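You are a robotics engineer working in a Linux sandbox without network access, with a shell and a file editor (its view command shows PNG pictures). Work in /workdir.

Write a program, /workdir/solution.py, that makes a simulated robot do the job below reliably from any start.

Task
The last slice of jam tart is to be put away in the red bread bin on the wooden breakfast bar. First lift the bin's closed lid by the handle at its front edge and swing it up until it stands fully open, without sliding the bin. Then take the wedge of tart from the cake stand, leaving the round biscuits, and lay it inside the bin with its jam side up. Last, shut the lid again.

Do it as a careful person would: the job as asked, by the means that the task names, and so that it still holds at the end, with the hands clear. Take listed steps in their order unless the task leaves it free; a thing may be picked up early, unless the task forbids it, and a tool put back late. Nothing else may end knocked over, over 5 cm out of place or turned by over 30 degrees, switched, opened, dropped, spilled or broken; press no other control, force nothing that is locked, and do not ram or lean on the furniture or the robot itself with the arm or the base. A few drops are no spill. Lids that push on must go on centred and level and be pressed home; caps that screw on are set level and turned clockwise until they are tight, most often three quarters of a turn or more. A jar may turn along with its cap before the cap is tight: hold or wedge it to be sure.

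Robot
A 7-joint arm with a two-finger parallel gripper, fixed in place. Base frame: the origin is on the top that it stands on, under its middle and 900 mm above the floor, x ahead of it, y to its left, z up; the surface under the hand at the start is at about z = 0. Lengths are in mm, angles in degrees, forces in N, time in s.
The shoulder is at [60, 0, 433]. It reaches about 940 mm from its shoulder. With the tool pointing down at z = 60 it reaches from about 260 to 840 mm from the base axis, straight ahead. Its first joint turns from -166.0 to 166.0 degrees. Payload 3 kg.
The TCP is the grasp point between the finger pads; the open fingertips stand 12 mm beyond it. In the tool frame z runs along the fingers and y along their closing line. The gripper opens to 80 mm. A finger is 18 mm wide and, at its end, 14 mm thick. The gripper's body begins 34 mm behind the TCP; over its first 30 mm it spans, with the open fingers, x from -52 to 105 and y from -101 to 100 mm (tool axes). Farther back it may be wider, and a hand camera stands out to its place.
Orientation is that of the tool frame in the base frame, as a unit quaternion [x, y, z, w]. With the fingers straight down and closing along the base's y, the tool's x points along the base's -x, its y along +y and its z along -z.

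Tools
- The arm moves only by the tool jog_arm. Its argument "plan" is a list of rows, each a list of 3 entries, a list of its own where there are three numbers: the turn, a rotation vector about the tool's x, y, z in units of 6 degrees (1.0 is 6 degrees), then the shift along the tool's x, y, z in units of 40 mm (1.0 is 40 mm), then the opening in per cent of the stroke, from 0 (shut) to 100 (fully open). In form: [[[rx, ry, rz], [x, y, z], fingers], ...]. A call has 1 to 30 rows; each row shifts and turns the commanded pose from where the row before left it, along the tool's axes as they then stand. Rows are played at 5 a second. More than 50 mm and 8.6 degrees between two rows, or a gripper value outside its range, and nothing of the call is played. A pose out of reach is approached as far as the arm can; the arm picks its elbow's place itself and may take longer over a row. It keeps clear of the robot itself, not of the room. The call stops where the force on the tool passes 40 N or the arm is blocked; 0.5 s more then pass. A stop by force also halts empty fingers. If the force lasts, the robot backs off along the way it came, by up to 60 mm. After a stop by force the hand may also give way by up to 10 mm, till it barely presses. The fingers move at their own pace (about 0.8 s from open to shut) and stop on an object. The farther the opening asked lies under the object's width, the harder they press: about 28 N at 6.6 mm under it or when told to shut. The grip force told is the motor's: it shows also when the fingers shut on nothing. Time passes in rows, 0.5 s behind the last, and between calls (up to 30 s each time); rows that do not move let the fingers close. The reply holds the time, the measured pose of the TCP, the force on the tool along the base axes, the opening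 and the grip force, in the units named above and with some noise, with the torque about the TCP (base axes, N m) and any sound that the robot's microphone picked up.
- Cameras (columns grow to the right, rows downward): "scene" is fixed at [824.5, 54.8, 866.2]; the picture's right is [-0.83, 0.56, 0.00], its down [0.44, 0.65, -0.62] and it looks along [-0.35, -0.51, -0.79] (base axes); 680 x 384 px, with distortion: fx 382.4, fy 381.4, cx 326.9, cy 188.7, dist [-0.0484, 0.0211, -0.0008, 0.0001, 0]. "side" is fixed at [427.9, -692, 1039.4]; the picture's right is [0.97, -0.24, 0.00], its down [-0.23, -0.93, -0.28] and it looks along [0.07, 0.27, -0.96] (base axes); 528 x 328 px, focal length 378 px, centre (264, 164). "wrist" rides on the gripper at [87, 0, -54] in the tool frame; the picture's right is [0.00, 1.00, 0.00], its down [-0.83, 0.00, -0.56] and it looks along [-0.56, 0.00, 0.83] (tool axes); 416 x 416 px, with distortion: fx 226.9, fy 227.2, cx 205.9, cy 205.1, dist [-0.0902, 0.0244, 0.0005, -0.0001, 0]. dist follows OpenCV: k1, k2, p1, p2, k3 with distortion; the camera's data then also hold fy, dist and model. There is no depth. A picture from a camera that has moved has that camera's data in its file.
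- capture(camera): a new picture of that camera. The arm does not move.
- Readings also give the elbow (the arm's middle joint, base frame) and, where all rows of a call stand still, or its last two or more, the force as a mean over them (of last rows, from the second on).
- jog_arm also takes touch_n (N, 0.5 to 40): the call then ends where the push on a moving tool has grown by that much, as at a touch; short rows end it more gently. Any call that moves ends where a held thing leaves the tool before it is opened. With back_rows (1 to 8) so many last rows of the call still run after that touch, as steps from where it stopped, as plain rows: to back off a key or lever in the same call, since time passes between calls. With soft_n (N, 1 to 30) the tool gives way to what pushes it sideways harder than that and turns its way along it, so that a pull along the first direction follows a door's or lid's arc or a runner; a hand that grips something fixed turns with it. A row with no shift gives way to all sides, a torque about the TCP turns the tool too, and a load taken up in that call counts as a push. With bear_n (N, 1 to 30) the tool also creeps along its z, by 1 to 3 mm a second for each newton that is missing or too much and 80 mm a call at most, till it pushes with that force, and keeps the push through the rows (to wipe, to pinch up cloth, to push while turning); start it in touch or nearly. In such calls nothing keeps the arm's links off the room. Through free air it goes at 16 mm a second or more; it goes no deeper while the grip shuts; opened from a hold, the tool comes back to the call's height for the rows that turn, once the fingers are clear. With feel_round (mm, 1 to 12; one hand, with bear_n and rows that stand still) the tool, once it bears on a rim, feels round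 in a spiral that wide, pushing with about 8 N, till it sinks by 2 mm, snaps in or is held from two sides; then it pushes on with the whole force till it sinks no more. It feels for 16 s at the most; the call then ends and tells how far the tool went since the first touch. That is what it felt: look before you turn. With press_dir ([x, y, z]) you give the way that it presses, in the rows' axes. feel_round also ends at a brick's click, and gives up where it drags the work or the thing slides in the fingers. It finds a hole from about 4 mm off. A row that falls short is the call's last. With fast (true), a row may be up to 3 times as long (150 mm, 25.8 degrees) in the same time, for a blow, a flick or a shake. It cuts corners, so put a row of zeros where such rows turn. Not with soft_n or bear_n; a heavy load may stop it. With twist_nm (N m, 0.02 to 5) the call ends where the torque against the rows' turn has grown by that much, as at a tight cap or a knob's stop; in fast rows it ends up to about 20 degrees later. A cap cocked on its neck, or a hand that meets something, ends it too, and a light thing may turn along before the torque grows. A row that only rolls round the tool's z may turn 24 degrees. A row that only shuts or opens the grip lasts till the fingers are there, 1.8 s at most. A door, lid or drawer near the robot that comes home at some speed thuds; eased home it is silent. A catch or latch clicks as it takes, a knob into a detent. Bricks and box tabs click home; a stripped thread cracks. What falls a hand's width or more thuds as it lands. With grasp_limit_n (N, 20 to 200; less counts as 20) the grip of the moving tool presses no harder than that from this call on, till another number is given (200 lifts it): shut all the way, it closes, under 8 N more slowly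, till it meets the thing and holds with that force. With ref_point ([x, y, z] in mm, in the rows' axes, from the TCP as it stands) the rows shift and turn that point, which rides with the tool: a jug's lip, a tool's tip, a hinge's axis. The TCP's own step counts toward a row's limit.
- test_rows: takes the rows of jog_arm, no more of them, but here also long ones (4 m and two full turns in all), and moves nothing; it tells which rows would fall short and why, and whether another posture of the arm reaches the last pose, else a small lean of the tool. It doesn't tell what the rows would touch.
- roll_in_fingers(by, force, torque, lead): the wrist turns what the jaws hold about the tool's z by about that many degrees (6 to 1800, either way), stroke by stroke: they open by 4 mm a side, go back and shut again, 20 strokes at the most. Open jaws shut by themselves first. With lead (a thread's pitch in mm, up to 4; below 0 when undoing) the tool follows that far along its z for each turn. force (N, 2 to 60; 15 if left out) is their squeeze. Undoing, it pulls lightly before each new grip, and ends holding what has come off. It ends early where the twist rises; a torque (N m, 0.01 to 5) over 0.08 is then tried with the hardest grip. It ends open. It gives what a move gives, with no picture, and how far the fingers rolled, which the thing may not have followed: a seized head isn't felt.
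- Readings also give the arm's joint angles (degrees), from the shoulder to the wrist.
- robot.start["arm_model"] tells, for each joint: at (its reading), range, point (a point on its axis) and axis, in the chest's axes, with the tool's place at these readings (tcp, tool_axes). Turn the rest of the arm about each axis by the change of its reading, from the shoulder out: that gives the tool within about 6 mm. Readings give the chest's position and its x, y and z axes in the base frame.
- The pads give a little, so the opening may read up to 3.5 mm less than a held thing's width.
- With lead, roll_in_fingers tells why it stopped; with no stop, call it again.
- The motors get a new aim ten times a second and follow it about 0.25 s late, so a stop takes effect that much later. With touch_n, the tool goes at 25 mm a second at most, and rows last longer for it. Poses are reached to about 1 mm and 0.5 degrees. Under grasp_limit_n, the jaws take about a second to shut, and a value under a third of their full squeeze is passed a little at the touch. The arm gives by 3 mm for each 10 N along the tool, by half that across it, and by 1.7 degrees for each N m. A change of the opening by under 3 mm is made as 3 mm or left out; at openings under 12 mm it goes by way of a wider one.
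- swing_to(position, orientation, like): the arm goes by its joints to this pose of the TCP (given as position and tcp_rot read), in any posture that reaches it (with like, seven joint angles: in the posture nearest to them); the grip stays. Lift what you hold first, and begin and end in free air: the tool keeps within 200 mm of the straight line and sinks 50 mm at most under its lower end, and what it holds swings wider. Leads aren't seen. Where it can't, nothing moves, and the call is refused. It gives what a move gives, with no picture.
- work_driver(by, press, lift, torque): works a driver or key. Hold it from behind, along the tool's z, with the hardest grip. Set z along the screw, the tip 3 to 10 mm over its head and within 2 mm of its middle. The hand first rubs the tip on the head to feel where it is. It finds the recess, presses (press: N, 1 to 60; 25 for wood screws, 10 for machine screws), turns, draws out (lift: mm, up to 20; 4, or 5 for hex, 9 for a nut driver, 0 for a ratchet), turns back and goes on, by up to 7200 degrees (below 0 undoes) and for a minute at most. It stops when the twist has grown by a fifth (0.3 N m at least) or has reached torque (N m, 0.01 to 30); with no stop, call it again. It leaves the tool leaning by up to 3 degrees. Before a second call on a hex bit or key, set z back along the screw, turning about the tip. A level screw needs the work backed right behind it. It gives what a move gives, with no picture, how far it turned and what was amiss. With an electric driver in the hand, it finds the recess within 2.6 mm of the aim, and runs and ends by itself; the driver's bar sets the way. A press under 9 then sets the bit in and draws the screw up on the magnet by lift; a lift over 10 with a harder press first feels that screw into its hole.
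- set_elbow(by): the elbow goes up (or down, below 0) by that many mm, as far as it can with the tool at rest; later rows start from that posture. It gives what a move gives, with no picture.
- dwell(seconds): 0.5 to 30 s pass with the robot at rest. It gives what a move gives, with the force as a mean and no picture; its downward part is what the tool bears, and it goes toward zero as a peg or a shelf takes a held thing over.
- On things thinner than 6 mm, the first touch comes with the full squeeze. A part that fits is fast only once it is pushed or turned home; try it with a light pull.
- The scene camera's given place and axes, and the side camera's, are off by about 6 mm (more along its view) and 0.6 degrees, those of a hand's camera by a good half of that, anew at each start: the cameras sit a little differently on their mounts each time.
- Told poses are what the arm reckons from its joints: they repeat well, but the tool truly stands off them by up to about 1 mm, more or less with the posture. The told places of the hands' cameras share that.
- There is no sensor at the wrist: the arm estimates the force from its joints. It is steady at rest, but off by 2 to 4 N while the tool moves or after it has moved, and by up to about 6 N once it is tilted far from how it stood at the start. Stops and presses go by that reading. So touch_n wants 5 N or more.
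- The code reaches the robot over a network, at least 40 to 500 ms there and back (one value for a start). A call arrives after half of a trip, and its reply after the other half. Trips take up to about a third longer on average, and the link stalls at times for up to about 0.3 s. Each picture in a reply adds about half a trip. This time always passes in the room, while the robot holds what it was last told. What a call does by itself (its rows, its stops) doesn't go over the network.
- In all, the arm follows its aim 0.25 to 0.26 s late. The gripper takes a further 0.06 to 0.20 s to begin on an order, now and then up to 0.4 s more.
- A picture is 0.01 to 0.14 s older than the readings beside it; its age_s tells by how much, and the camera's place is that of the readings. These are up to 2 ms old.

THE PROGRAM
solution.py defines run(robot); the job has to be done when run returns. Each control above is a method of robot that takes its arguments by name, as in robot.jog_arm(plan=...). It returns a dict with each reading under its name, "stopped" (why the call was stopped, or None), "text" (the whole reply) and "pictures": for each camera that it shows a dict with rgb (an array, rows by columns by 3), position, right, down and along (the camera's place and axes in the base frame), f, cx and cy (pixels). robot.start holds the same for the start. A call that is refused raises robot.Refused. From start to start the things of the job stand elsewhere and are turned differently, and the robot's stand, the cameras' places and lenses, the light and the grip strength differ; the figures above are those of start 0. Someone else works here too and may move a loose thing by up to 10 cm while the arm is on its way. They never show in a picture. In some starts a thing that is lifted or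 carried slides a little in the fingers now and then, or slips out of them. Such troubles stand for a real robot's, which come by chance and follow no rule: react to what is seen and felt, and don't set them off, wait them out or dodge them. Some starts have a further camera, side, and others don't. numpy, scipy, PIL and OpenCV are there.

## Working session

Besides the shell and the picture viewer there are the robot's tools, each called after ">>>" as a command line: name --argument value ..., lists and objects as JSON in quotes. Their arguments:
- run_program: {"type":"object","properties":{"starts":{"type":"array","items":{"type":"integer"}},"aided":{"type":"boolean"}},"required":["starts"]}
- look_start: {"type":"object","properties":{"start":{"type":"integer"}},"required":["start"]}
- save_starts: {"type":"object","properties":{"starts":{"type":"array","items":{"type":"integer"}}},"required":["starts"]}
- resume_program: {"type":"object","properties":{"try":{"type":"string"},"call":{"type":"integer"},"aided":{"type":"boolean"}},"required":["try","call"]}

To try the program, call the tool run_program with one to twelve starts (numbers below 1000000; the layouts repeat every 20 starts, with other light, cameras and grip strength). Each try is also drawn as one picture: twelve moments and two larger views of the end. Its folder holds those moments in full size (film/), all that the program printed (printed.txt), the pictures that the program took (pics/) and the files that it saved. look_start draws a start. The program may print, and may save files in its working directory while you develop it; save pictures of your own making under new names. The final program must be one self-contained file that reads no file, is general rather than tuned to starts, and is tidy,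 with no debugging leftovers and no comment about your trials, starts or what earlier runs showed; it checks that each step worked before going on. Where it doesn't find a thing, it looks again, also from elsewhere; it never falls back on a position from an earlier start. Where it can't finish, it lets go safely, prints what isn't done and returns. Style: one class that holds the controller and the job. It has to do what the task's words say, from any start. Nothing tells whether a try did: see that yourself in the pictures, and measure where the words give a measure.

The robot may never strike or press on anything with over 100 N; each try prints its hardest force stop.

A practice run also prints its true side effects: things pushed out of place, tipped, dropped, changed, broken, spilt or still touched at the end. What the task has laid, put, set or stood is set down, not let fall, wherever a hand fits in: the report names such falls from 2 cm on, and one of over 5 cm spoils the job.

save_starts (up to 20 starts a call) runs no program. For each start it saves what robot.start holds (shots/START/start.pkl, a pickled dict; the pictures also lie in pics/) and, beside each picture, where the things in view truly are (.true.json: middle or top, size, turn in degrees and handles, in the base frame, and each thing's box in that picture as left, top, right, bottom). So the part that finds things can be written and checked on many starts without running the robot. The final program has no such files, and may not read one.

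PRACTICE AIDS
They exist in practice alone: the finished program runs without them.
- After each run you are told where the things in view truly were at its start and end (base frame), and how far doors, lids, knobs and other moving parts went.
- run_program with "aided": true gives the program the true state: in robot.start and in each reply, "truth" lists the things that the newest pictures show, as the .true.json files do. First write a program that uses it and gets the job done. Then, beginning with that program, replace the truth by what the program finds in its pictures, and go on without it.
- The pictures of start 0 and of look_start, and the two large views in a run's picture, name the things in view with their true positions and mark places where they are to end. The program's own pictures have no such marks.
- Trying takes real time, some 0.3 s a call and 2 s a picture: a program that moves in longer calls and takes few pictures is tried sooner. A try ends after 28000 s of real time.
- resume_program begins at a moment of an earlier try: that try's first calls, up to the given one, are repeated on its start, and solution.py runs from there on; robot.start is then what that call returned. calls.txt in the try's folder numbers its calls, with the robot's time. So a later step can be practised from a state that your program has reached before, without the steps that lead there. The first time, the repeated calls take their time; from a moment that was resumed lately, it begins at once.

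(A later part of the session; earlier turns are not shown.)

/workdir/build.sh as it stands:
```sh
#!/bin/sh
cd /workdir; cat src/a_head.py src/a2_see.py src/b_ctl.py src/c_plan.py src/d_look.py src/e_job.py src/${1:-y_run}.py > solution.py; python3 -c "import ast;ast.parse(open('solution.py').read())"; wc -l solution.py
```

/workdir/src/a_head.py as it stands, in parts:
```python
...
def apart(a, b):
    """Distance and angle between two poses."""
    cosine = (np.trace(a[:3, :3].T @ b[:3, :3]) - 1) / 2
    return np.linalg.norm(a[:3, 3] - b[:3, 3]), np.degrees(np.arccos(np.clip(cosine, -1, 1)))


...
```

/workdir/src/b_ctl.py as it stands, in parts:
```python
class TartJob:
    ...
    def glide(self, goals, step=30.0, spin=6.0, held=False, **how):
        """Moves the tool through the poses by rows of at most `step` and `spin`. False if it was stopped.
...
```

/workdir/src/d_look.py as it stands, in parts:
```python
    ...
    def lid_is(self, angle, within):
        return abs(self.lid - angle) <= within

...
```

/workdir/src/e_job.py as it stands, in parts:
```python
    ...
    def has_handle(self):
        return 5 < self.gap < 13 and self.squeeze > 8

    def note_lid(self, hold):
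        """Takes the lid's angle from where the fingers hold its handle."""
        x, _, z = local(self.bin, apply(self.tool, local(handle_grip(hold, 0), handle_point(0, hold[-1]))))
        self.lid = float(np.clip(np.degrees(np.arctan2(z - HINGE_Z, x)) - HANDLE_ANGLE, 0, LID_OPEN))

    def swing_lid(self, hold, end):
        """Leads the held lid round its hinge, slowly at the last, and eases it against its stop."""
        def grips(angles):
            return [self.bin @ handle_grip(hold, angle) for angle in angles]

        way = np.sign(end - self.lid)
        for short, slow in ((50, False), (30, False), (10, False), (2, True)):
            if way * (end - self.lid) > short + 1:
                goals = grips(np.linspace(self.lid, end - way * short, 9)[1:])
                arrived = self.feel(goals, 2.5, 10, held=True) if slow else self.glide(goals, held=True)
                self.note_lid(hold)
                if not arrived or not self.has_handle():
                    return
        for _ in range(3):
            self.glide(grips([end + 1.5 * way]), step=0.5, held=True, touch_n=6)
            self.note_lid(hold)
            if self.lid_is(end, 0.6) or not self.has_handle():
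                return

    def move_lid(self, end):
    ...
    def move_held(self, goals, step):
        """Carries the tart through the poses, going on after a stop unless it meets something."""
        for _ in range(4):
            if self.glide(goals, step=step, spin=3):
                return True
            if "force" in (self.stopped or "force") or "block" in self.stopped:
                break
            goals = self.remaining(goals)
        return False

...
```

>>> run_program --starts '[8,12]' --aided true

```text
start 8: the program ran to its end; ended at 145 s after 81 calls; force stops 0; side effects: none; picture: runs/018_start8/film.png
truly, at the start (base frame, mm): bread bin lid middle [468.0, 515.0, 136.0], turned to -0.0 degrees (shut 0.0, open 78.0); jam tart slice middle [760.0, 150.0, 109.0], turned 131.0 degrees; bread bin middle [521.0, 555.0, 113.0], turned -53.0 degrees; walnut middle [202.0, 165.0, 21.0], turned 45.0 degrees; calculator key 7 middle [431.0, 74.0, 16.0], slid to -0.0 (shut 0.0, open 3.0); calculator key 4 middle [414.0, 56.0, 16.0], slid to -0.0 (shut 0.0, open 3.0)
truly, at the end (base frame, mm): bread bin lid middle [468.0, 515.0, 136.0], turned to -0.0 degrees (shut 0.0, open 78.0); jam tart slice middle [489.0, 527.0, 39.0], turned 39.0 degrees; bread bin middle [521.0, 555.0, 113.0], turned -53.0 degrees
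truly, parts that move: bread bin lid turns from 0 (shut) to 78 (open) degrees: -0 at the start, -0 to 77.2 on the way, -0 at the end; calculator key 7 slides from 0 (shut) to 3 (open) mm: -0 at the start, -0 to -0 on the way, -0 at the end; calculator key 4 slides from 0 (shut) to 3 (open) mm: -0 at the start, -0 to -0 on the way, -0 at the end; nutcracker lever turns from 0 (shut) to 55 (open) degrees: 0.1 at the start, 0.1 to 0.1 on the way, 0.1 at the end; calculator key 8 slides from 0 (shut) to 3 (open) mm: -0 at the start, -0 to -0 on the way, -0 at the end; calculator key 1 slides from 0 (shut) to 3 (open) mm: -0 at the start, -0 to -0 on the way, -0 at the end; calculator key 5 slides from 0 (shut) to 3 (open) mm: -0 at the start, -0 to -0 on the way, -0 at the end; calculator key 9 slides from 0 (shut) to 3 (open) mm: -0 at the start, -0 to -0 on the way, -0 at the end
Done: the tart lies in the bin and the lid is shut.

start 12: the program ran to its end; ended at 124 s after 83 calls; force stops 0; side effects: none; picture: runs/018_start12/film.png
truly, at the start (base frame, mm): bread bin lid middle [722.0, -427.0, 136.0], turned to -0.0 degrees (shut 0.0, open 78.0); jam tart slice middle [366.0, -719.0, 109.0], turned -126.0 degrees; bread bin middle [767.0, -476.0, 113.0], turned -138.0 degrees; calculator key 7 middle [280.0, -280.0, 16.0], slid to -0.0 (shut 0.0, open 3.0); calculator key 8 middle [264.0, -298.0, 16.0], slid to -0.0 (shut 0.0, open 3.0); calculator key 9 middle [249.0, -317.0, 16.0], slid to -0.0 (shut 0.0, open 3.0); calculator key 4 middle [261.0, -264.0, 16.0], slid to -0.0 (shut 0.0, open 3.0); calculator divide key middle [234.0, -335.0, 16.0], slid to -0.0 (shut 0.0, open 3.0); calculator key 5 middle [245.0, -283.0,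 16.0], slid to -0.0 (shut 0.0, open 3.0); calculator key 6 middle [230.0, -301.0, 16.0], slid to -0.0 (shut 0.0, open 3.0); calculator middle [246.0, -299.0, 7.0], turned -130.0 degrees; calculator times key middle [215.0, -320.0, 16.0], slid to -0.0 (shut 0.0, open 3.0); calculator key 1 middle [242.0, -249.0, 16.0], slid to -0.0 (shut 0.0, open 3.0); calculator key 2 middle [227.0, -267.0, 16.0], slid to -0.0 (shut 0.0, open 3.0); calculator key 3 middle [211.0, -286.0, 16.0], slid to -0.0 (shut 0.0, open 3.0); calculator minus key middle [196.0, -304.0, 16.0], slid to -0.0 (shut 0.0, open 3.0)
truly, at the end (base frame, mm): bread bin lid middle [722.0, -427.0, 136.0], turned to -0.0 degrees (shut 0.0, open 78.0); jam tart slice middle [722.0, -434.0, 39.0], turned -75.0 degrees; bread bin middle [767.0, -476.0, 113.0], turned -138.0 degrees
truly, parts that move: bread bin lid turns from 0 (shut) to 78 (open) degrees: -0 at the start, -0 to 78 on the way, -0 at the end; calculator key 7 slides from 0 (shut) to 3 (open) mm: -0 at the start, -0 to -0 on the way, -0 at the end; calculator key 8 slides from 0 (shut) to 3 (open) mm: -0 at the start, -0 to -0 on the way, -0 at the end; calculator key 9 slides from 0 (shut) to 3 (open) mm: -0 at the start, -0 to -0 on the way, -0 at the end; calculator key 4 slides from 0 (shut) to 3 (open) mm: -0 at the start, -0 to -0 on the way, -0 at the end; calculator divide key slides from 0 (shut) to 3 (open) mm: -0 at the start, -0 to -0 on the way, -0 at the end; calculator key 5 slides from 0 (shut) to 3 (open) mm: -0 at the start, -0 to -0 on the way, -0 at the end; calculator key 6 slides from 0 (shut) to 3 (open) mm: -0 at the start, -0 to -0 on the way, -0 at the end
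Done: the tart lies in the bin and the lid is shut.
```

```bash
cd /workdir; cat runs/018_start8/log.txt runs/018_start12/log.txt | cut -c1-230
```

```text
7 #3 bin True lid 0.0 d [ 1.6 -2.1  0.4] err [ 3.7 -0.9  0.  -0. ] -0.0
14 hold (1, 54, 56, 12, 0)
14 #4 bin True lid 0.0 d [-0.5 -0.  -0.2] err [ 3.2 -0.9  0.  -0.2] -0.0
16 #5 bin True lid 0.0 d [-2.5  3.1 -0.4] err [ 0.7  2.1  0.  -0.6] -0.0
27  lid 28.0 F [-0.4 -0.8 -6.8] 8.1/23.8
30  lid 47.9 F [-1.7  1.7 -2.1] 8.1/23.7
32  lid 68.0 F [-0.9  2.8 -1.8] 8.1/23.8
36  lid 75.9 F [ 1.3  2.1 -1.4] 8.1/23.9
40    stop: stopped in row 13: the force on the tool changed b F [ 0.6 -0.2 -2.3]
40  lid 77.5 F [ 0.6 -0.2 -2.3] 8.1/23.7
44 #6 bin True lid 77.5 d [-1.1 -0.3  0.5] err [-0.4  1.8  0.  -0.1] 77.1
51 #7 tart True sh 0.84 d  err [-3.1 -0.6  0.  -0.9]
55 grip 1.0 12 [-91.  85. 245. 120.]
55 #8 tart True sh 0.81 d [1.8 1.1 0.  0.3] err [-1.3  0.4  0.  -0.7]
58 #9 tart True sh 0.81 d [ 0.6 -0.2  0.  -0. ] err [-0.7  0.3  0.  -0.7]
60 #10 tart True sh 0.76 d [-0.6  0.6  0.   0. ] err [-1.3  0.9  0.  -0.6]
72 pinch True W 41.7 asked 38.9 hand [-0.4 -0.2 15.3] [38.9] 39.2/3.1 38.5/1.6 38.5/1.0 38.5/2.0 38.5/1.0 38.5/2.1
73    stop: stopped in row 1: the held thing left the tool; th F [ 1.3 -0.3 -1.1]
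74 #11 held (array([-0.4,  0.8, -0.5]), array([ 1.9, -0.2,  1.1])) 38.5/1.2 tilt 0
81 #12 held (array([-0.1, -0.3,  0.7]), array([-1.1, -0.8, -0.1])) 38.5/1.7 tilt 1
86 #13 held (array([ 0.1, -0.1, -0.2]), array([-0.4,  0.2,  0. ])) 38.5/1.4 tilt 0
90 #14 held (array([-0.8,  0.2,  0.3]), array([ 0.3,  0.2, -0.1])) 38.5/1.4 tilt 0
99 #15 tart True sh 0.67 d [-0.9 -1.   0.  -2.1] err [-0.7 -1.2  0.  -1.4]
104 hold (1, 54, 56, 0, 0)
104 #16 bin True lid 77.5 d [-0.6 -0.8 -0.1] err [-1.   1.   0.  -0.2] 77.1
106 #17 bin True lid 77.5 d [-0.   0.2 -0.1] err [-1.   1.2  0.  -0.3] 77.1
117  lid 50.1 F [-0.2  3.4  3.8] 8.1/24.6
119  lid 29.9 F [0.  4.  0.4] 8.1/24.1
122  lid 9.6 F [-3.5  5.5 -1.2] 7.8/24.0
126  lid 1.7 F [-5.1  4.5 -1.6] 7.8/24.0
130    stop: stopped in row 16: the force on the tool changed b F [1.2 3.9 0.3]
130  lid 0.0 F [1.2 3.9 0.3] 7.8/24.0
135 #18 bin True lid 0.0 d [-0.1 -0.1 -0. ] err [-1.1  1.1  0.  -0.3] -0.0
144 #19 bin True lid 0.0 d [ 1.9  0.  -0.1] err [ 0.8  1.1  0.  -0.4] -0.0
144 #19 tart False
144 mount [ 5.5 -0.3  8.3] [-0.1 -0.1 -0. ]
3 #3 bin True lid 0.0 d [ 6.7  0.6 -0. ] err [2.6 0.7 0.  1.1] -0.0
8 hold (1, 54, 48, 12, 0)
8 #4 bin True lid 0.0 d [-1.2  1.1 -0.4] err [1.4 1.8 0.  0.7] -0.0
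10 #5 bin True lid 0.0 d [-0.3  0.3 -0.2] err [1.1 2.  0.  0.5] -0.0
18  lid 27.8 F [0.1 1.8 0.8] 8.2/29.4
20  lid 48.0 F [0.3 2.  1.1] 7.9/30.1
23  lid 67.9 F [1.3 3.2 1.8] 8.2/30.2
26  lid 75.9 F [1.7 2.1 3.6] 7.9/30.2
31    stop: stopped in row 21: the force on the tool changed b F [-1.1  3.   1.8]
31  lid 78.0 F [-1.1  3.   1.8] 7.9/29.8
35 #6 bin True lid 78.0 d [-1.3 -0.5  0.3] err [-0.2  1.5  0.   0.8] 78.0
40 #7 tart True sh 0.81 d  err [0.1 0.2 0.  0.5]
49 grip 1.0 12 [ 50. 105. 245. 120.]
49 #8 tart True sh 0.94 d [ 0.5 -0.4  0.  -0.1] err [ 0.6 -0.1  0.   0.4]
51 #9 tart True sh 0.95 d [-0.3 -0.1  0.   0. ] err [ 0.3 -0.2  0.   0.4]
53 #10 tart True sh 0.78 d [-0.9  0.2  0.   0.1] err [-0.7  0.   0.   0.5]
62 pinch True W 41.3 asked 38.5 hand [-0.8  0.1 14. ] [38.5] 38.6/1.2 38.3/1.6 38.3/1.3 38.3/0.5 38.3/1.1 38.3/0.9
62    stop: stopped in row 1: the held thing left the tool; th F [-0.1 -0.1 -0.4]
64 #11 held (array([-0.4,  0.6,  0.6]), array([0.2, 0.5, 0.7])) 38.3/1.0 tilt 0
70 #12 held (array([ 1.9, -0.4, -0.7]), array([-0.9, -0.5, -0.3])) 38.3/0.9 tilt 0
74 #13 held (array([-2.1, -0.1,  1.3]), array([ 0.5,  0.1, -0.1])) 38.3/1.2 tilt 0
78 #14 held (array([-0.7, -0. ,  0.2]), array([ 0.1,  0.2, -0. ])) 38.3/1.7 tilt 0
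84 #15 tart True sh 0.67 d [ 1.4 -0.4  0.  -0.4] err [-0.9 -0.1  0.  -0.4]
90 hold (1, 54, 48, 0, 0)
90 #16 bin True lid 78.0 d [-1.1 -1.8 -0.1] err [-1.3 -0.4  0.   0.7] 78.0
92 #17 bin True lid 78.0 d [0.  0.2 0. ] err [-1.3 -0.2  0.   0.7] 78.0
101  lid 50.0 F [ 2.6 -0.1  5.6] 7.9/29.9
103  lid 30.0 F [0.1 0.8 4.3] 7.9/30.2
105  lid 9.7 F [-3.4  2.7  4.7] 7.9/30.1
109  lid 1.6 F [1.8 1.1 2.6] 7.9/30.2
114    stop: stopped in row 21: the force on the tool changed b F [ 0.5 -0.8  2.8]
114  lid 0.0 F [ 0.5 -0.8  2.8] 7.9/30.0
117 #18 bin True lid 0.0 d [-0.2 -0.  -0. ] err [-1.5 -0.2  0.   0.7] -0.0
124 #19 bin True lid 0.0 d [ 1.3  0.1 -0.2] err [-0.2 -0.   0.   0.5] -0.0
124 #19 tart False
124 mount [-1.  -0.2  4.1] [-0.   0.2 -0. ]
```

```bash
cd /workdir; python3 - <<'EOF'
s=open('src/e_job.py').read()
s=s.replace('''        for _ in range(3):
            self.glide(grips([end + 1.5 * way]), step=0.5, held=True, touch_n=6)
            self.note_lid(hold)
            if self.lid_is(end, 0.6) or not self.has_handle():
                return
''','''        for _ in range(4):
            before = self.tool
            self.glide(grips([end + 1.5 * way]), step=0.6, held=True, touch_n=6)
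            self.note_lid(hold)
            if apart(self.tool, before)[0] < 1 or not self.has_handle():
                return
''')
open('src/e_job.py','w').write(s)
EOF
./build.sh z_dev
cat > dev/summ.py <<'EOF'
import sys,glob,re
for d in sorted(glob.glob(f'/workdir/runs/{sys.argv[1]}_*'),key=lambda d:int(d.split('start')[1])):
    L=open(d+'/log.txt').read().splitlines(); print('==',d.split('/')[-1],open(d+'/printed.txt').read().strip()[:100] if 'Done:' not in open(d+'/printed.txt').read() else '')
    import numpy as np
    F=[np.linalg.norm([float(x) for x in re.search(r'F \[(.*?)\]',l).group(1).split()]) for l in L if '  lid ' in l]
    print('  maxF',round(max(F or [0]),1),'bin#',sum(' bin True' in l for l in L),[re.search(r'err (\[.*?\])',l).group(1) for l in L if ' bin True' in l and 'err [' in l][2:3],*[l.split(' ',1)[1] for l in L if ' hold ' in l or ' grip ' in l])
    for l in L:
        t=l.split(' ',1)[1]; show=any(k in t for k in ('pinch','NO OPT','swing','not in','bin False','LOST','text:'))
        if 'stop:' in t and 'changed' not in t and 'row 1: the held' not in t: show=True
        if 'tart False' in t and l is not L[-2]: show=True
        if 'tart True' in t:
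            m=re.search(r' d \[(.*?)\]',t); sh=float(t.split('sh ')[1].split()[0])
            if sh<0.6 or (m and max(abs(float(x)) for x in m.group(1).split())>3.5): show=True
        if ' held (' in t:
            v=[float(x) for a in re.findall(r'\[(.*?)\]',t) for x in a.split(',')]
            if max(map(abs,v))>2.6: show=True; t=t.replace('array','')
        if show: print('  ',l.split(' ')[0],t[:190])
EOF
```

```text
1279 solution.py
```

>>> run_program --starts '[0,1,2,3,4,5,7,9,10]' --aided true

```text
start 0: the program ran to its end; ended at 128 s after 82 calls; force stops 0; side effects: none; picture: runs/019_start0/film.png
truly, at the start (base frame, mm): bread bin lid middle [674.0, -382.0, 136.0], turned to -0.0 degrees (shut 0.0, open 78.0); jam tart slice middle [382.0, -660.0, 109.0], turned -117.0 degrees; bread bin middle [730.0, -417.0, 113.0], turned -122.0 degrees; calculator key 7 middle [293.0, -244.0, 16.0], slid to -0.0 (shut 0.0, open 3.0); calculator key 4 middle [272.0, -231.0, 16.0], slid to -0.0 (shut 0.0, open 3.0); calculator key 8 middle [280.0, -264.0, 16.0], slid to -0.0 (shut 0.0, open 3.0); calculator key 5 middle [259.0, -252.0, 16.0], slid to -0.0 (shut 0.0, open 3.0); calculator key 1 middle [251.0, -218.0, 16.0], slid to -0.0 (shut 0.0, open 3.0); calculator key 9 middle [268.0, -285.0, 16.0], slid to -0.0 (shut 0.0, open 3.0); calculator key 2 middle [238.0, -239.0, 16.0], slid to -0.0 (shut 0.0, open 3.0); grater presser middle [25.0, -313.0, 196.0], turned to -0.0 degrees (shut 0.0, open 120.0); calculator key 6 middle [247.0, -272.0, 16.0], slid to -0.0 (shut 0.0, open 3.0); calculator clear key middle [230.0, -206.0, 16.0], slid to -0.0 (shut 0.0, open 3.0); calculator divide key middle [256.0, -305.0, 16.0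], slid to -0.0 (shut 0.0, open 3.0); calculator middle [262.0, -267.0, 7.0], turned -121.0 degrees; calculator key 3 middle [226.0, -260.0, 16.0], slid to -0.0 (shut 0.0, open 3.0)
truly, at the end (base frame, mm): bread bin lid middle [674.0, -382.0, 136.0], turned to -0.0 degrees (shut 0.0, open 78.0); jam tart slice middle [679.0, -384.0, 39.0], turned 1.0 degrees; bread bin middle [730.0, -417.0, 113.0], turned -122.0 degrees
truly, parts that move: bread bin lid turns from 0 (shut) to 78 (open) degrees: -0 at the start, -0 to 78 on the way, -0 at the end; calculator key 7 slides from 0 (shut) to 3 (open) mm: -0 at the start, -0 to -0 on the way, -0 at the end; calculator key 4 slides from 0 (shut) to 3 (open) mm: -0 at the start, -0 to -0 on the way, -0 at the end; calculator key 8 slides from 0 (shut) to 3 (open) mm: -0 at the start, -0 to -0 on the way, -0 at the end; calculator key 5 slides from 0 (shut) to 3 (open) mm: -0 at the start, -0 to -0 on the way, -0 at the end; calculator key 1 slides from 0 (shut) to 3 (open) mm: -0 at the start, -0 to -0 on the way, -0 at the end; calculator key 9 slides from 0 (shut) to 3 (open) mm: -0 at the start, -0 to -0 on the way, -0 at the end; calculator key 2 slides from 0 (shut) to 3 (open) mm: -0 at the start, -0 to -0 on the way, -0 at the end
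Done: the tart lies in the bin and the lid is shut.

start 1: the program ran to its end; ended at 179 s after 118 calls; force stops 0; side effects: none; picture: runs/019_start1/film.png
truly, at the start (base frame, mm): bread bin lid middle [499.0, 530.0, 136.0], turned to -0.0 degrees (shut 0.0, open 78.0); jam tart slice middle [854.0, 146.0, 109.0], turned -35.0 degrees; bread bin middle [546.0, 576.0, 113.0], turned -46.0 degrees; nutcracker lever middle [-51.0, 367.0, 180.0], turned to 0.1 degrees (shut 0.0, open 55.0); walnut middle [149.0, 191.0, 21.0], turned 172.0 degrees; walnut middle [194.0, 199.0, 21.0], turned 48.0 degrees; lever nutcracker middle [-31.0, 335.0, 39.0], turned 33.0 degrees; walnut middle [169.0, 168.0, 21.0], turned -45.0 degrees; nut dish middle [163.0, 173.0, 14.0], turned -47.0 degrees; walnut middle [144.0, 144.0, 19.0], turned -153.0 degrees; walnut middle [185.0, 140.0, 20.0], turned -48.0 degrees
truly, at the end (base frame, mm): bread bin lid middle [499.0, 530.0, 136.0], turned to -0.0 degrees (shut 0.0, open 78.0); jam tart slice middle [518.0, 550.0, 39.0], turned 46.0 degrees; bread bin middle [546.0, 576.0, 113.0], turned -46.0 degrees
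truly, parts that move: bread bin lid turns from 0 (shut) to 78 (open) degrees: -0 at the start, -0 to 78 on the way, -0 at the end; nutcracker lever turns from 0 (shut) to 55 (open) degrees: 0.1 at the start, 0.1 to 0.1 on the way, 0.1 at the end; calculator key 7 slides from 0 (shut) to 3 (open) mm: -0 at the start, -0 to -0 on the way, -0 at the end; calculator key 4 slides from 0 (shut) to 3 (open) mm: -0 at the start, -0 to -0 on the way, -0 at the end; calculator key 8 slides from 0 (shut) to 3 (open) mm: -0 at the start, -0 to -0 on the way, -0 at the end; calculator key 1 slides from 0 (shut) to 3 (open) mm: -0 at the start, -0 to -0 on the way, -0 at the end; calculator key 5 slides from 0 (shut) to 3 (open) mm: -0 at the start, -0 to -0 on the way, -0 at the end; calculator key 9 slides from 0 (shut) to 3 (open) mm: -0 at the start, -0 to -0 on the way, -0 at the end
Done: the tart lies in the bin and the lid is shut.

start 2: the program ran to its end; ended at 218 s after 178 calls; force stops 0; side effects: none; picture: runs/019_start2/film.png
truly, at the start (base frame, mm): bread bin lid middle [88.0, 744.0, 136.0], turned to -0.0 degrees (shut 0.0, open 78.0); jam tart slice middle [512.0, 713.0, 109.0], turned 5.0 degrees; bread bin middle [85.0, 810.0, 113.0], turned 3.0 degrees; nutcracker lever middle [-287.0, 239.0, 180.0], turned to 0.1 degrees (shut 0.0, open 55.0)
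truly, at the end (base frame, mm): bread bin lid middle [88.0, 744.0, 136.0], turned to -0.0 degrees (shut 0.0, open 78.0); jam tart slice middle [89.0, 768.0, 39.0], turned 95.0 degrees; bread bin middle [85.0, 810.0, 113.0], turned 3.0 degrees
truly, parts that move: bread bin lid turns from 0 (shut) to 78 (open) degrees: -0 at the start, -0 to 78 on the way, -0 at the end; nutcracker lever turns from 0 (shut) to 55 (open) degrees: 0.1 at the start, 0.1 to 0.1 on the way, 0.1 at the end; calculator key 7 slides from 0 (shut) to 3 (open) mm: -0 at the start, -0 to -0 on the way, -0 at the end; calculator key 8 slides from 0 (shut) to 3 (open) mm: -0 at the start, -0 to -0 on the way, -0 at the end; calculator key 4 slides from 0 (shut) to 3 (open) mm: -0 at the start, -0 to -0 on the way, -0 at the end; calculator key 9 slides from 0 (shut) to 3 (open) mm: -0 at the start, -0 to -0 on the way, -0 at the end; calculator key 5 slides from 0 (shut) to 3 (open) mm: -0 at the start, -0 to -0 on the way, -0 at the end; calculator divide key slides from 0 (shut) to 3 (open) mm: -0 at the start, -0 to -0 on the way, -0 at the end
Done: the tart lies in the bin and the lid is shut.

start 3: the program ran to its end; ended at 133 s after 100 calls; force stops 0; side effects: tart slice broken; picture: runs/019_start3/film.png
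truly, at the start (base frame, mm): bread bin lid middle [371.0, 611.0, 136.0], turned to -0.0 degrees (shut 0.0, open 78.0); jam tart slice middle [706.0, 292.0, 109.0], turned -34.0 degrees; bread bin middle [409.0, 665.0, 113.0], turned -35.0 degrees; calculator key 7 middle [370.0, 162.0, 16.0], slid to -0.0 (shut 0.0, open 3.0); calculator key 4 middle [355.0, 143.0, 16.0], slid to -0.0 (shut 0.0, open 3.0); calculator key 8 middle [389.0, 148.0, 16.0], slid to -0.0 (shut 0.0, open 3.0); walnut middle [135.0, 233.0, 21.0], turned 49.0 degrees; calculator key 1 middle [340.0, 124.0, 16.0], slid to -0.0 (shut 0.0, open 3.0); calculator key 5 middle [374.0, 128.0, 16.0], slid to -0.0 (shut 0.0, open 3.0); calculator clear key middle [325.0, 104.0, 16.0], slid to -0.0 (shut 0.0, open 3.0); calculator key 9 middle [408.0, 133.0, 16.0], slid to -0.0 (shut 0.0, open 3.0); calculator key 2 middle [359.0, 109.0, 16.0], slid to -0.0 (shut 0.0, open 3.0); calculator key 6 middle [393.0, 114.0, 16.0], slid to -0.0 (shut 0.0, open 3.0); calculator middle [390.0, 129.0, 7.0], turned -38.0 degrees; walnut middle [128.0, 174.0, 20.0], turned -46.0 degrees; calculator key 0 middle [344.0, 89.0, 16.0], slid to -0.0 (shut 0.0, open 3.0)
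truly, at the end (base frame, mm): bread bin lid middle [481.0, 767.0, 160.0], turned to 78.0 degrees (shut 0.0, open 78.0); jam tart slice middle [679.0, 291.0, 106.0], turned -34.0 degrees; bread bin top [414.0, 672.0, 30.0], turned -35.0 degrees; bread bin middle [409.0, 665.0, 113.0], turned -35.0 degrees; chocolate chip biscuit middle [739.0, 352.0, 106.0], turned -66.0 degrees; dipped biscuit middle [720.0, 388.0, 117.0], turned -65.0 degrees; dipped biscuit middle [689.0, 386.0, 106.0], turned -66.0 degrees; cake stand middle [726.0, 336.0, 63.0], turned -46.0 degrees; cocoa biscuit middle [799.0, 338.0, 106.0], turned -66.0 degrees; hard cheese piece middle [583.0, 24.0, 25.0], turned -33.0 degrees; calculator divide key middle [427.0, 118.0, 16.0], slid to -0.0 (shut 0.0, open 3.0); calculator key 9 middle [408.0, 133.0, 16.0], slid to -0.0 (shut 0.0, open 3.0); hard cheese piece middle [643.0, -37.0, 25.0], turned -35.0 degrees; hard cheese piece middle [592.0, -28.0, 25.0], turned -33.0 degrees; calculator key 8 middle [389.0, 148.0, 16.0], slid to -0.0 (shut 0.0, open 3.0); calculator times key middle [412.0, 99.0, 16.0], slid to -0.0 (shut 0.0, open 3.0)
truly, parts that move: bread bin lid turns from 0 (shut) to 78 (open) degrees: -0 at the start, -0 to 78 on the way, 78 at the end; calculator key 7 slides from 0 (shut) to 3 (open) mm: -0 at the start, -0 to -0 on the way, -0 at the end; calculator key 4 slides from 0 (shut) to 3 (open) mm: -0 at the start, -0 to -0 on the way, -0 at the end; calculator key 8 slides from 0 (shut) to 3 (open) mm: -0 at the start, -0 to -0 on the way, -0 at the end; calculator key 1 slides from 0 (shut) to 3 (open) mm: -0 at the start, -0 to -0 on the way, -0 at the end; calculator key 5 slides from 0 (shut) to 3 (open) mm: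 -0 at the start, -0 to -0 on the way, -0 at the end; calculator clear key slides from 0 (shut) to 3 (open) mm: -0 at the start, -0 to -0 on the way, -0 at the end; calculator key 9 slides from 0 (shut) to 3 (open) mm: -0 at the start, -0 to -0 on the way, -0 at the end
Not done: lay the tart in the bin, shut the lid (the tart could not be carried over).

start 4: the program ran to its end; ended at 138 s after 81 calls; force stops 0; side effects: none; picture: runs/019_start4/film.png
truly, at the start (base frame, mm): bread bin lid middle [417.0, 615.0, 136.0], turned to -0.0 degrees (shut 0.0, open 78.0); jam tart slice middle [733.0, 279.0, 109.0], turned -32.0 degrees; bread bin middle [463.0, 663.0, 113.0], turned -44.0 degrees; grater presser middle [407.0, -96.0, 196.0], turned to -0.0 degrees (shut 0.0, open 120.0); grater crank middle [399.0, -81.0, 121.0], turned to -0.0 degrees (shut 0.0, open 360.0); calculator divide key middle [419.0, 135.0, 16.0], slid to -0.0 (shut 0.0, open 3.0); calculator times key middle [404.0, 115.0, 16.0], slid to -0.0 (shut 0.0, open 3.0); calculator key 9 middle [399.0, 149.0, 16.0], slid to -0.0 (shut 0.0, open 3.0); calculator key 6 middle [385.0, 129.0, 16.0], slid to -0.0 (shut 0.0, open 3.0); calculator minus key middle [390.0, 95.0, 16.0], slid to -0.0 (shut 0.0, open 3.0); calculator key 8 middle [380.0, 163.0, 16.0], slid to -0.0 (shut 0.0, open 3.0); calculator key 3 middle [370.0, 109.0, 16.0], slid to -0.0 (shut 0.0, open 3.0); calculator key 5 middle [365.0, 143.0, 16.0], slid to -0.0 (shut 0.0, open 3.0); calculator plus key middle [376.0, 75.0, 16.0], slid to -0.0 (shut 0.0, open 3.0); calculator key 7 middle [360.0, 177.0, 16.0], slid to -0.0 (shut 0.0, open 3.0); calculator key 2 middle [351.0, 123.0, 16.0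], slid to -0.0 (shut 0.0, open 3.0)
truly, at the end (base frame, mm): bread bin lid middle [417.0, 615.0, 136.0], turned to -0.0 degrees (shut 0.0, open 78.0); jam tart slice middle [431.0, 633.0, 39.0], turned -132.0 degrees; bread bin middle [463.0, 663.0, 113.0], turned -44.0 degrees
truly, parts that move: bread bin lid turns from 0 (shut) to 78 (open) degrees: -0 at the start, -0 to 78 on the way, -0 at the end; grater presser turns from 0 (shut) to 120 (open) degrees: -0 at the start, -0 to -0 on the way, -0 at the end; grater crank turns from 0 (shut) to 360 (open) degrees: -0 at the start, -0 to -0 on the way, -0 at the end; calculator divide key slides from 0 (shut) to 3 (open) mm: -0 at the start, -0 to -0 on the way, -0 at the end; calculator times key slides from 0 (shut) to 3 (open) mm: -0 at the start, -0 to -0 on the way, -0 at the end; calculator key 9 slides from 0 (shut) to 3 (open) mm: -0 at the start, -0 to -0 on the way, -0 at the end; calculator key 6 slides from 0 (shut) to 3 (open) mm: -0 at the start, -0 to -0 on the way, -0 at the end; calculator minus key slides from 0 (shut) to 3 (open) mm: -0 at the start, -0 to -0 on the way, -0 at the end
Done: the tart lies in the bin and the lid is shut.

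start 5: the program ran to its end; ended at 178 s after 120 calls; force stops 0; side effects: tart slice broken; picture: runs/019_start5/film.png
truly, at the start (base frame, mm): bread bin lid middle [348.0, 655.0, 136.0], turned to -0.0 degrees (shut 0.0, open 78.0); jam tart slice middle [710.0, 272.0, 109.0], turned -35.0 degrees; bread bin middle [396.0, 700.0, 113.0], turned -47.0 degrees; grater presser middle [446.0, -174.0, 196.0], turned to -0.0 degrees (shut 0.0, open 120.0); calculator key 8 middle [435.0, 86.0, 16.0], slid to -0.0 (shut 0.0, open 3.0); calculator key 7 middle [417.0, 102.0, 16.0], slid to -0.0 (shut 0.0, open 3.0); calculator key 9 middle [454.0, 71.0, 16.0], slid to -0.0 (shut 0.0, open 3.0); calculator divide key middle [473.0, 56.0, 16.0], slid to -0.0 (shut 0.0, open 3.0); calculator key 5 middle [420.0, 67.0, 16.0], slid to -0.0 (shut 0.0, open 3.0); calculator key 4 middle [401.0, 83.0, 16.0], slid to -0.0 (shut 0.0, open 3.0); calculator key 6 middle [438.0, 52.0, 16.0], slid to -0.0 (shut 0.0, open 3.0); calculator times key middle [457.0, 37.0, 16.0], slid to -0.0 (shut 0.0, open 3.0); calculator key 2 middle [404.0, 48.0, 16.0], slid to -0.0 (shut 0.0, open 3.0); calculator key 1 middle [386.0, 64.0, 16.0], slid to -0.0 (shut 0.0, open 3.0); calculator key 3 middle [423.0, 33.0, 16.0], slid to -0.0 (shut 0.0, open 3.0); calculator middle [436.0, 68.0, 7.0], turned -39.0 degrees
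truly, at the end (base frame, mm): bread bin lid middle [348.0, 655.0, 136.0], turned to -0.0 degrees (shut 0.0, open 78.0); jam tart slice middle [363.0, 675.0, 34.0], turned -136.0 degrees; bread bin middle [396.0, 700.0, 113.0], turned -47.0 degrees
truly, parts that move: bread bin lid turns from 0 (shut) to 78 (open) degrees: -0 at the start, -0 to 78 on the way, -0 at the end; grater presser turns from 0 (shut) to 120 (open) degrees: -0 at the start, -0 to -0 on the way, -0 at the end; calculator key 8 slides from 0 (shut) to 3 (open) mm: -0 at the start, -0 to -0 on the way, -0 at the end; calculator key 7 slides from 0 (shut) to 3 (open) mm: -0 at the start, -0 to -0 on the way, -0 at the end; calculator key 9 slides from 0 (shut) to 3 (open) mm: -0 at the start, -0 to -0 on the way, -0 at the end; calculator divide key slides from 0 (shut) to 3 (open) mm: -0 at the start, -0 to -0 on the way, -0 at the end; calculator key 5 slides from 0 (shut) to 3 (open) mm: -0 at the start, -0 to -0 on the way, -0 at the end; calculator key 4 slides from 0 (shut) to 3 (open) mm: -0 at the start, -0 to -0 on the way, -0 at the end
Done: the tart lies in the bin and the lid is shut.

start 7: the program ran to its end; ended at 212 s after 167 calls; force stops 0; side effects: tart slice broken; picture: runs/019_start7/film.png
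truly, at the start (base frame, mm): bread bin lid middle [363.0, 678.0, 136.0], turned to -0.0 degrees (shut 0.0, open 78.0); jam tart slice middle [666.0, 330.0, 109.0], turned -34.0 degrees; bread bin middle [411.0, 724.0, 113.0], turned -46.0 degrees; calculator key 7 middle [369.0, 160.0, 16.0], slid to -0.0 (shut 0.0, open 3.0); calculator key 8 middle [388.0, 145.0, 16.0], slid to -0.0 (shut 0.0, open 3.0); calculator key 9 middle [407.0, 130.0, 16.0], slid to -0.0 (shut 0.0, open 3.0); calculator key 4 middle [354.0, 140.0, 16.0], slid to -0.0 (shut 0.0, open 3.0); calculator key 5 middle [373.0, 126.0, 16.0], slid to -0.0 (shut 0.0, open 3.0); calculator divide key middle [426.0, 115.0, 16.0], slid to -0.0 (shut 0.0, open 3.0); calculator key 6 middle [392.0, 111.0, 16.0], slid to -0.0 (shut 0.0, open 3.0); calculator key 1 middle [339.0, 121.0, 16.0], slid to -0.0 (shut 0.0, open 3.0); calculator middle [389.0, 127.0, 7.0], turned -38.0 degrees; calculator times key middle [410.0, 96.0, 16.0], slid to -0.0 (shut 0.0, open 3.0); calculator key 2 middle [358.0, 106.0, 16.0], slid to -0.0 (shut 0.0, open 3.0); calculator key 3 middle [376.0, 92.0, 16.0], slid to -0.0 (shut 0.0, open 3.0); dipped biscuit middle [648.0, 423.0, 106.0], turned -66.0 degrees
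truly, at the end (base frame, mm): bread bin lid middle [501.0, 810.0, 160.0], turned to 78.0 degrees (shut 0.0, open 78.0); jam tart slice middle [667.0, 327.0, 106.0], turned -32.0 degrees; bread bin top [418.0, 730.0, 30.0], turned -46.0 degrees; bread bin middle [411.0, 723.0, 113.0], turned -46.0 degrees; chocolate chip biscuit middle [698.0, 390.0, 106.0], turned -65.0 degrees; cake stand middle [685.0, 374.0, 63.0], turned -46.0 degrees; dipped biscuit middle [680.0, 427.0, 116.0], turned -64.0 degrees; dipped biscuit middle [648.0, 423.0, 106.0], turned -66.0 degrees; cocoa biscuit middle [759.0, 375.0, 106.0], turned -66.0 degrees; hard cheese piece middle [581.0, 21.0, 25.0], turned -34.0 degrees; calculator divide key middle [426.0, 115.0, 16.0], slid to -0.0 (shut 0.0, open 3.0); calculator key 9 middle [407.0, 130.0, 16.0], slid to -0.0 (shut 0.0, open 3.0); calculator key 8 middle [388.0, 145.0, 16.0], slid to -0.0 (shut 0.0, open 3.0); calculator key 7 middle [369.0, 160.0, 16.0], slid to -0.0 (shut 0.0, open 3.0); calculator times key middle [410.0, 96.0, 16.0], slid to -0.0 (shut 0.0, open 3.0); calculator middle [389.0, 127.0, 7.0], turned -38.0 degrees
truly, parts that move: bread bin lid turns from 0 (shut) to 78 (open) degrees: -0 at the start, -0 to 78 on the way, 78 at the end; calculator key 7 slides from 0 (shut) to 3 (open) mm: -0 at the start, -0 to -0 on the way, -0 at the end; calculator key 8 slides from 0 (shut) to 3 (open) mm: -0 at the start, -0 to -0 on the way, -0 at the end; calculator key 9 slides from 0 (shut) to 3 (open) mm: -0 at the start, -0 to -0 on the way, -0 at the end; calculator key 4 slides from 0 (shut) to 3 (open) mm: -0 at the start, -0 to -0 on the way, -0 at the end; calculator key 5 slides from 0 (shut) to 3 (open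) mm: -0 at the start, -0 to -0 on the way, -0 at the end; calculator divide key slides from 0 (shut) to 3 (open) mm: -0 at the start, -0 to -0 on the way, -0 at the end; calculator key 6 slides from 0 (shut) to 3 (open) mm: -0 at the start, -0 to -0 on the way, -0 at the end
Not done: lay the tart in the bin, shut the lid (the tart could not be carried over).

start 9: the program ran to its end; ended at 257 s after 170 calls; force stops 0; side effects: none; picture: runs/019_start9/film.png
truly, at the start (base frame, mm): bread bin lid middle [350.0, 624.0, 136.0], turned to -0.0 degrees (shut 0.0, open 78.0); jam tart slice middle [674.0, 341.0, 109.0], turned -33.0 degrees; bread bin middle [395.0, 673.0, 113.0], turned -43.0 degrees; calculator key 7 middle [397.0, 150.0, 16.0], slid to -0.0 (shut 0.0, open 3.0); calculator key 8 middle [416.0, 136.0, 16.0], slid to -0.0 (shut 0.0, open 3.0); calculator key 9 middle [435.0, 121.0, 16.0], slid to -0.0 (shut 0.0, open 3.0); grater presser middle [436.0, -124.0, 196.0], turned to -0.0 degrees (shut 0.0, open 120.0); calculator key 4 middle [382.0, 131.0, 16.0], slid to -0.0 (shut 0.0, open 3.0); calculator divide key middle [454.0, 106.0, 16.0], slid to -0.0 (shut 0.0, open 3.0); calculator key 5 middle [401.0, 116.0, 16.0], slid to -0.0 (shut 0.0, open 3.0); calculator key 6 middle [420.0, 102.0, 16.0], slid to -0.0 (shut 0.0, open 3.0); calculator times key middle [440.0, 87.0, 16.0], slid to -0.0 (shut 0.0, open 3.0); calculator key 1 middle [367.0, 111.0, 16.0], slid to -0.0 (shut 0.0, open 3.0); calculator key 2 middle [387.0, 97.0, 16.0], slid to -0.0 (shut 0.0, open 3.0); calculator middle [417.0, 117.0, 7.0], turned -37.0 degrees; calculator key 3 middle [406.0, 82.0, 16.0], slid to -0.0 (shut 0.0, open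 3.0)
truly, at the end (base frame, mm): bread bin lid middle [350.0, 624.0, 136.0], turned to -0.0 degrees (shut 0.0, open 78.0); jam tart slice middle [364.0, 642.0, 39.0], turned -130.0 degrees; bread bin middle [396.0, 673.0, 113.0], turned -43.0 degrees
truly, parts that move: bread bin lid turns from 0 (shut) to 78 (open) degrees: -0 at the start, -0 to 78 on the way, -0 at the end; calculator key 7 slides from 0 (shut) to 3 (open) mm: -0 at the start, -0 to -0 on the way, -0 at the end; calculator key 8 slides from 0 (shut) to 3 (open) mm: -0 at the start, -0 to -0 on the way, -0 at the end; calculator key 9 slides from 0 (shut) to 3 (open) mm: -0 at the start, -0 to -0 on the way, -0 at the end; grater presser turns from 0 (shut) to 120 (open) degrees: -0 at the start, -0 to -0 on the way, -0 at the end; calculator key 4 slides from 0 (shut) to 3 (open) mm: -0 at the start, -0 to -0 on the way, -0 at the end; calculator divide key slides from 0 (shut) to 3 (open) mm: -0 at the start, -0 to -0 on the way, -0 at the end; calculator key 5 slides from 0 (shut) to 3 (open) mm: -0 at the start, -0 to -0 on the way, -0 at the end
Not done: shut the lid (the lid is not shut over the tart).

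start 10: the program ran to its end; ended at 146 s after 84 calls; force stops 0; side effects: none; picture: runs/019_start10/film.png
truly, at the start (base frame, mm): bread bin lid middle [313.0, 712.0, 136.0], turned to -0.0 degrees (shut 0.0, open 78.0); jam tart slice middle [632.0, 380.0, 109.0], turned -31.0 degrees; bread bin middle [358.0, 761.0, 113.0], turned -43.0 degrees; nutcracker lever middle [-138.0, 392.0, 180.0], turned to 0.1 degrees (shut 0.0, open 55.0); lever nutcracker middle [-115.0, 363.0, 39.0], turned 37.0 degrees
truly, at the end (base frame, mm): bread bin lid middle [313.0, 712.0, 136.0], turned to -0.0 degrees (shut 0.0, open 78.0); jam tart slice middle [335.0, 734.0, 39.0], turned 48.0 degrees; bread bin middle [358.0, 761.0, 113.0], turned -43.0 degrees
truly, parts that move: bread bin lid turns from 0 (shut) to 78 (open) degrees: -0 at the start, -0 to 78 on the way, -0 at the end; nutcracker lever turns from 0 (shut) to 55 (open) degrees: 0.1 at the start, 0.1 to 0.1 on the way, 0.1 at the end; calculator divide key slides from 0 (shut) to 3 (open) mm: -0 at the start, -0 to -0 on the way, -0 at the end; calculator key 9 slides from 0 (shut) to 3 (open) mm: -0 at the start, -0 to -0 on the way, -0 at the end; calculator key 8 slides from 0 (shut) to 3 (open) mm: -0 at the start, -0 to -0 on the way, -0 at the end; calculator key 7 slides from 0 (shut) to 3 (open) mm: -0 at the start, -0 to -0 on the way, -0 at the end; calculator times key slides from 0 (shut) to 3 (open) mm: -0 at the start, -0 to -0 on the way, -0 at the end; calculator key 6 slides from 0 (shut) to 3 (open) mm: -0 at the start, -0 to -0 on the way, -0 at the end
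Done: the tart lies in the bin and the lid is shut.
```

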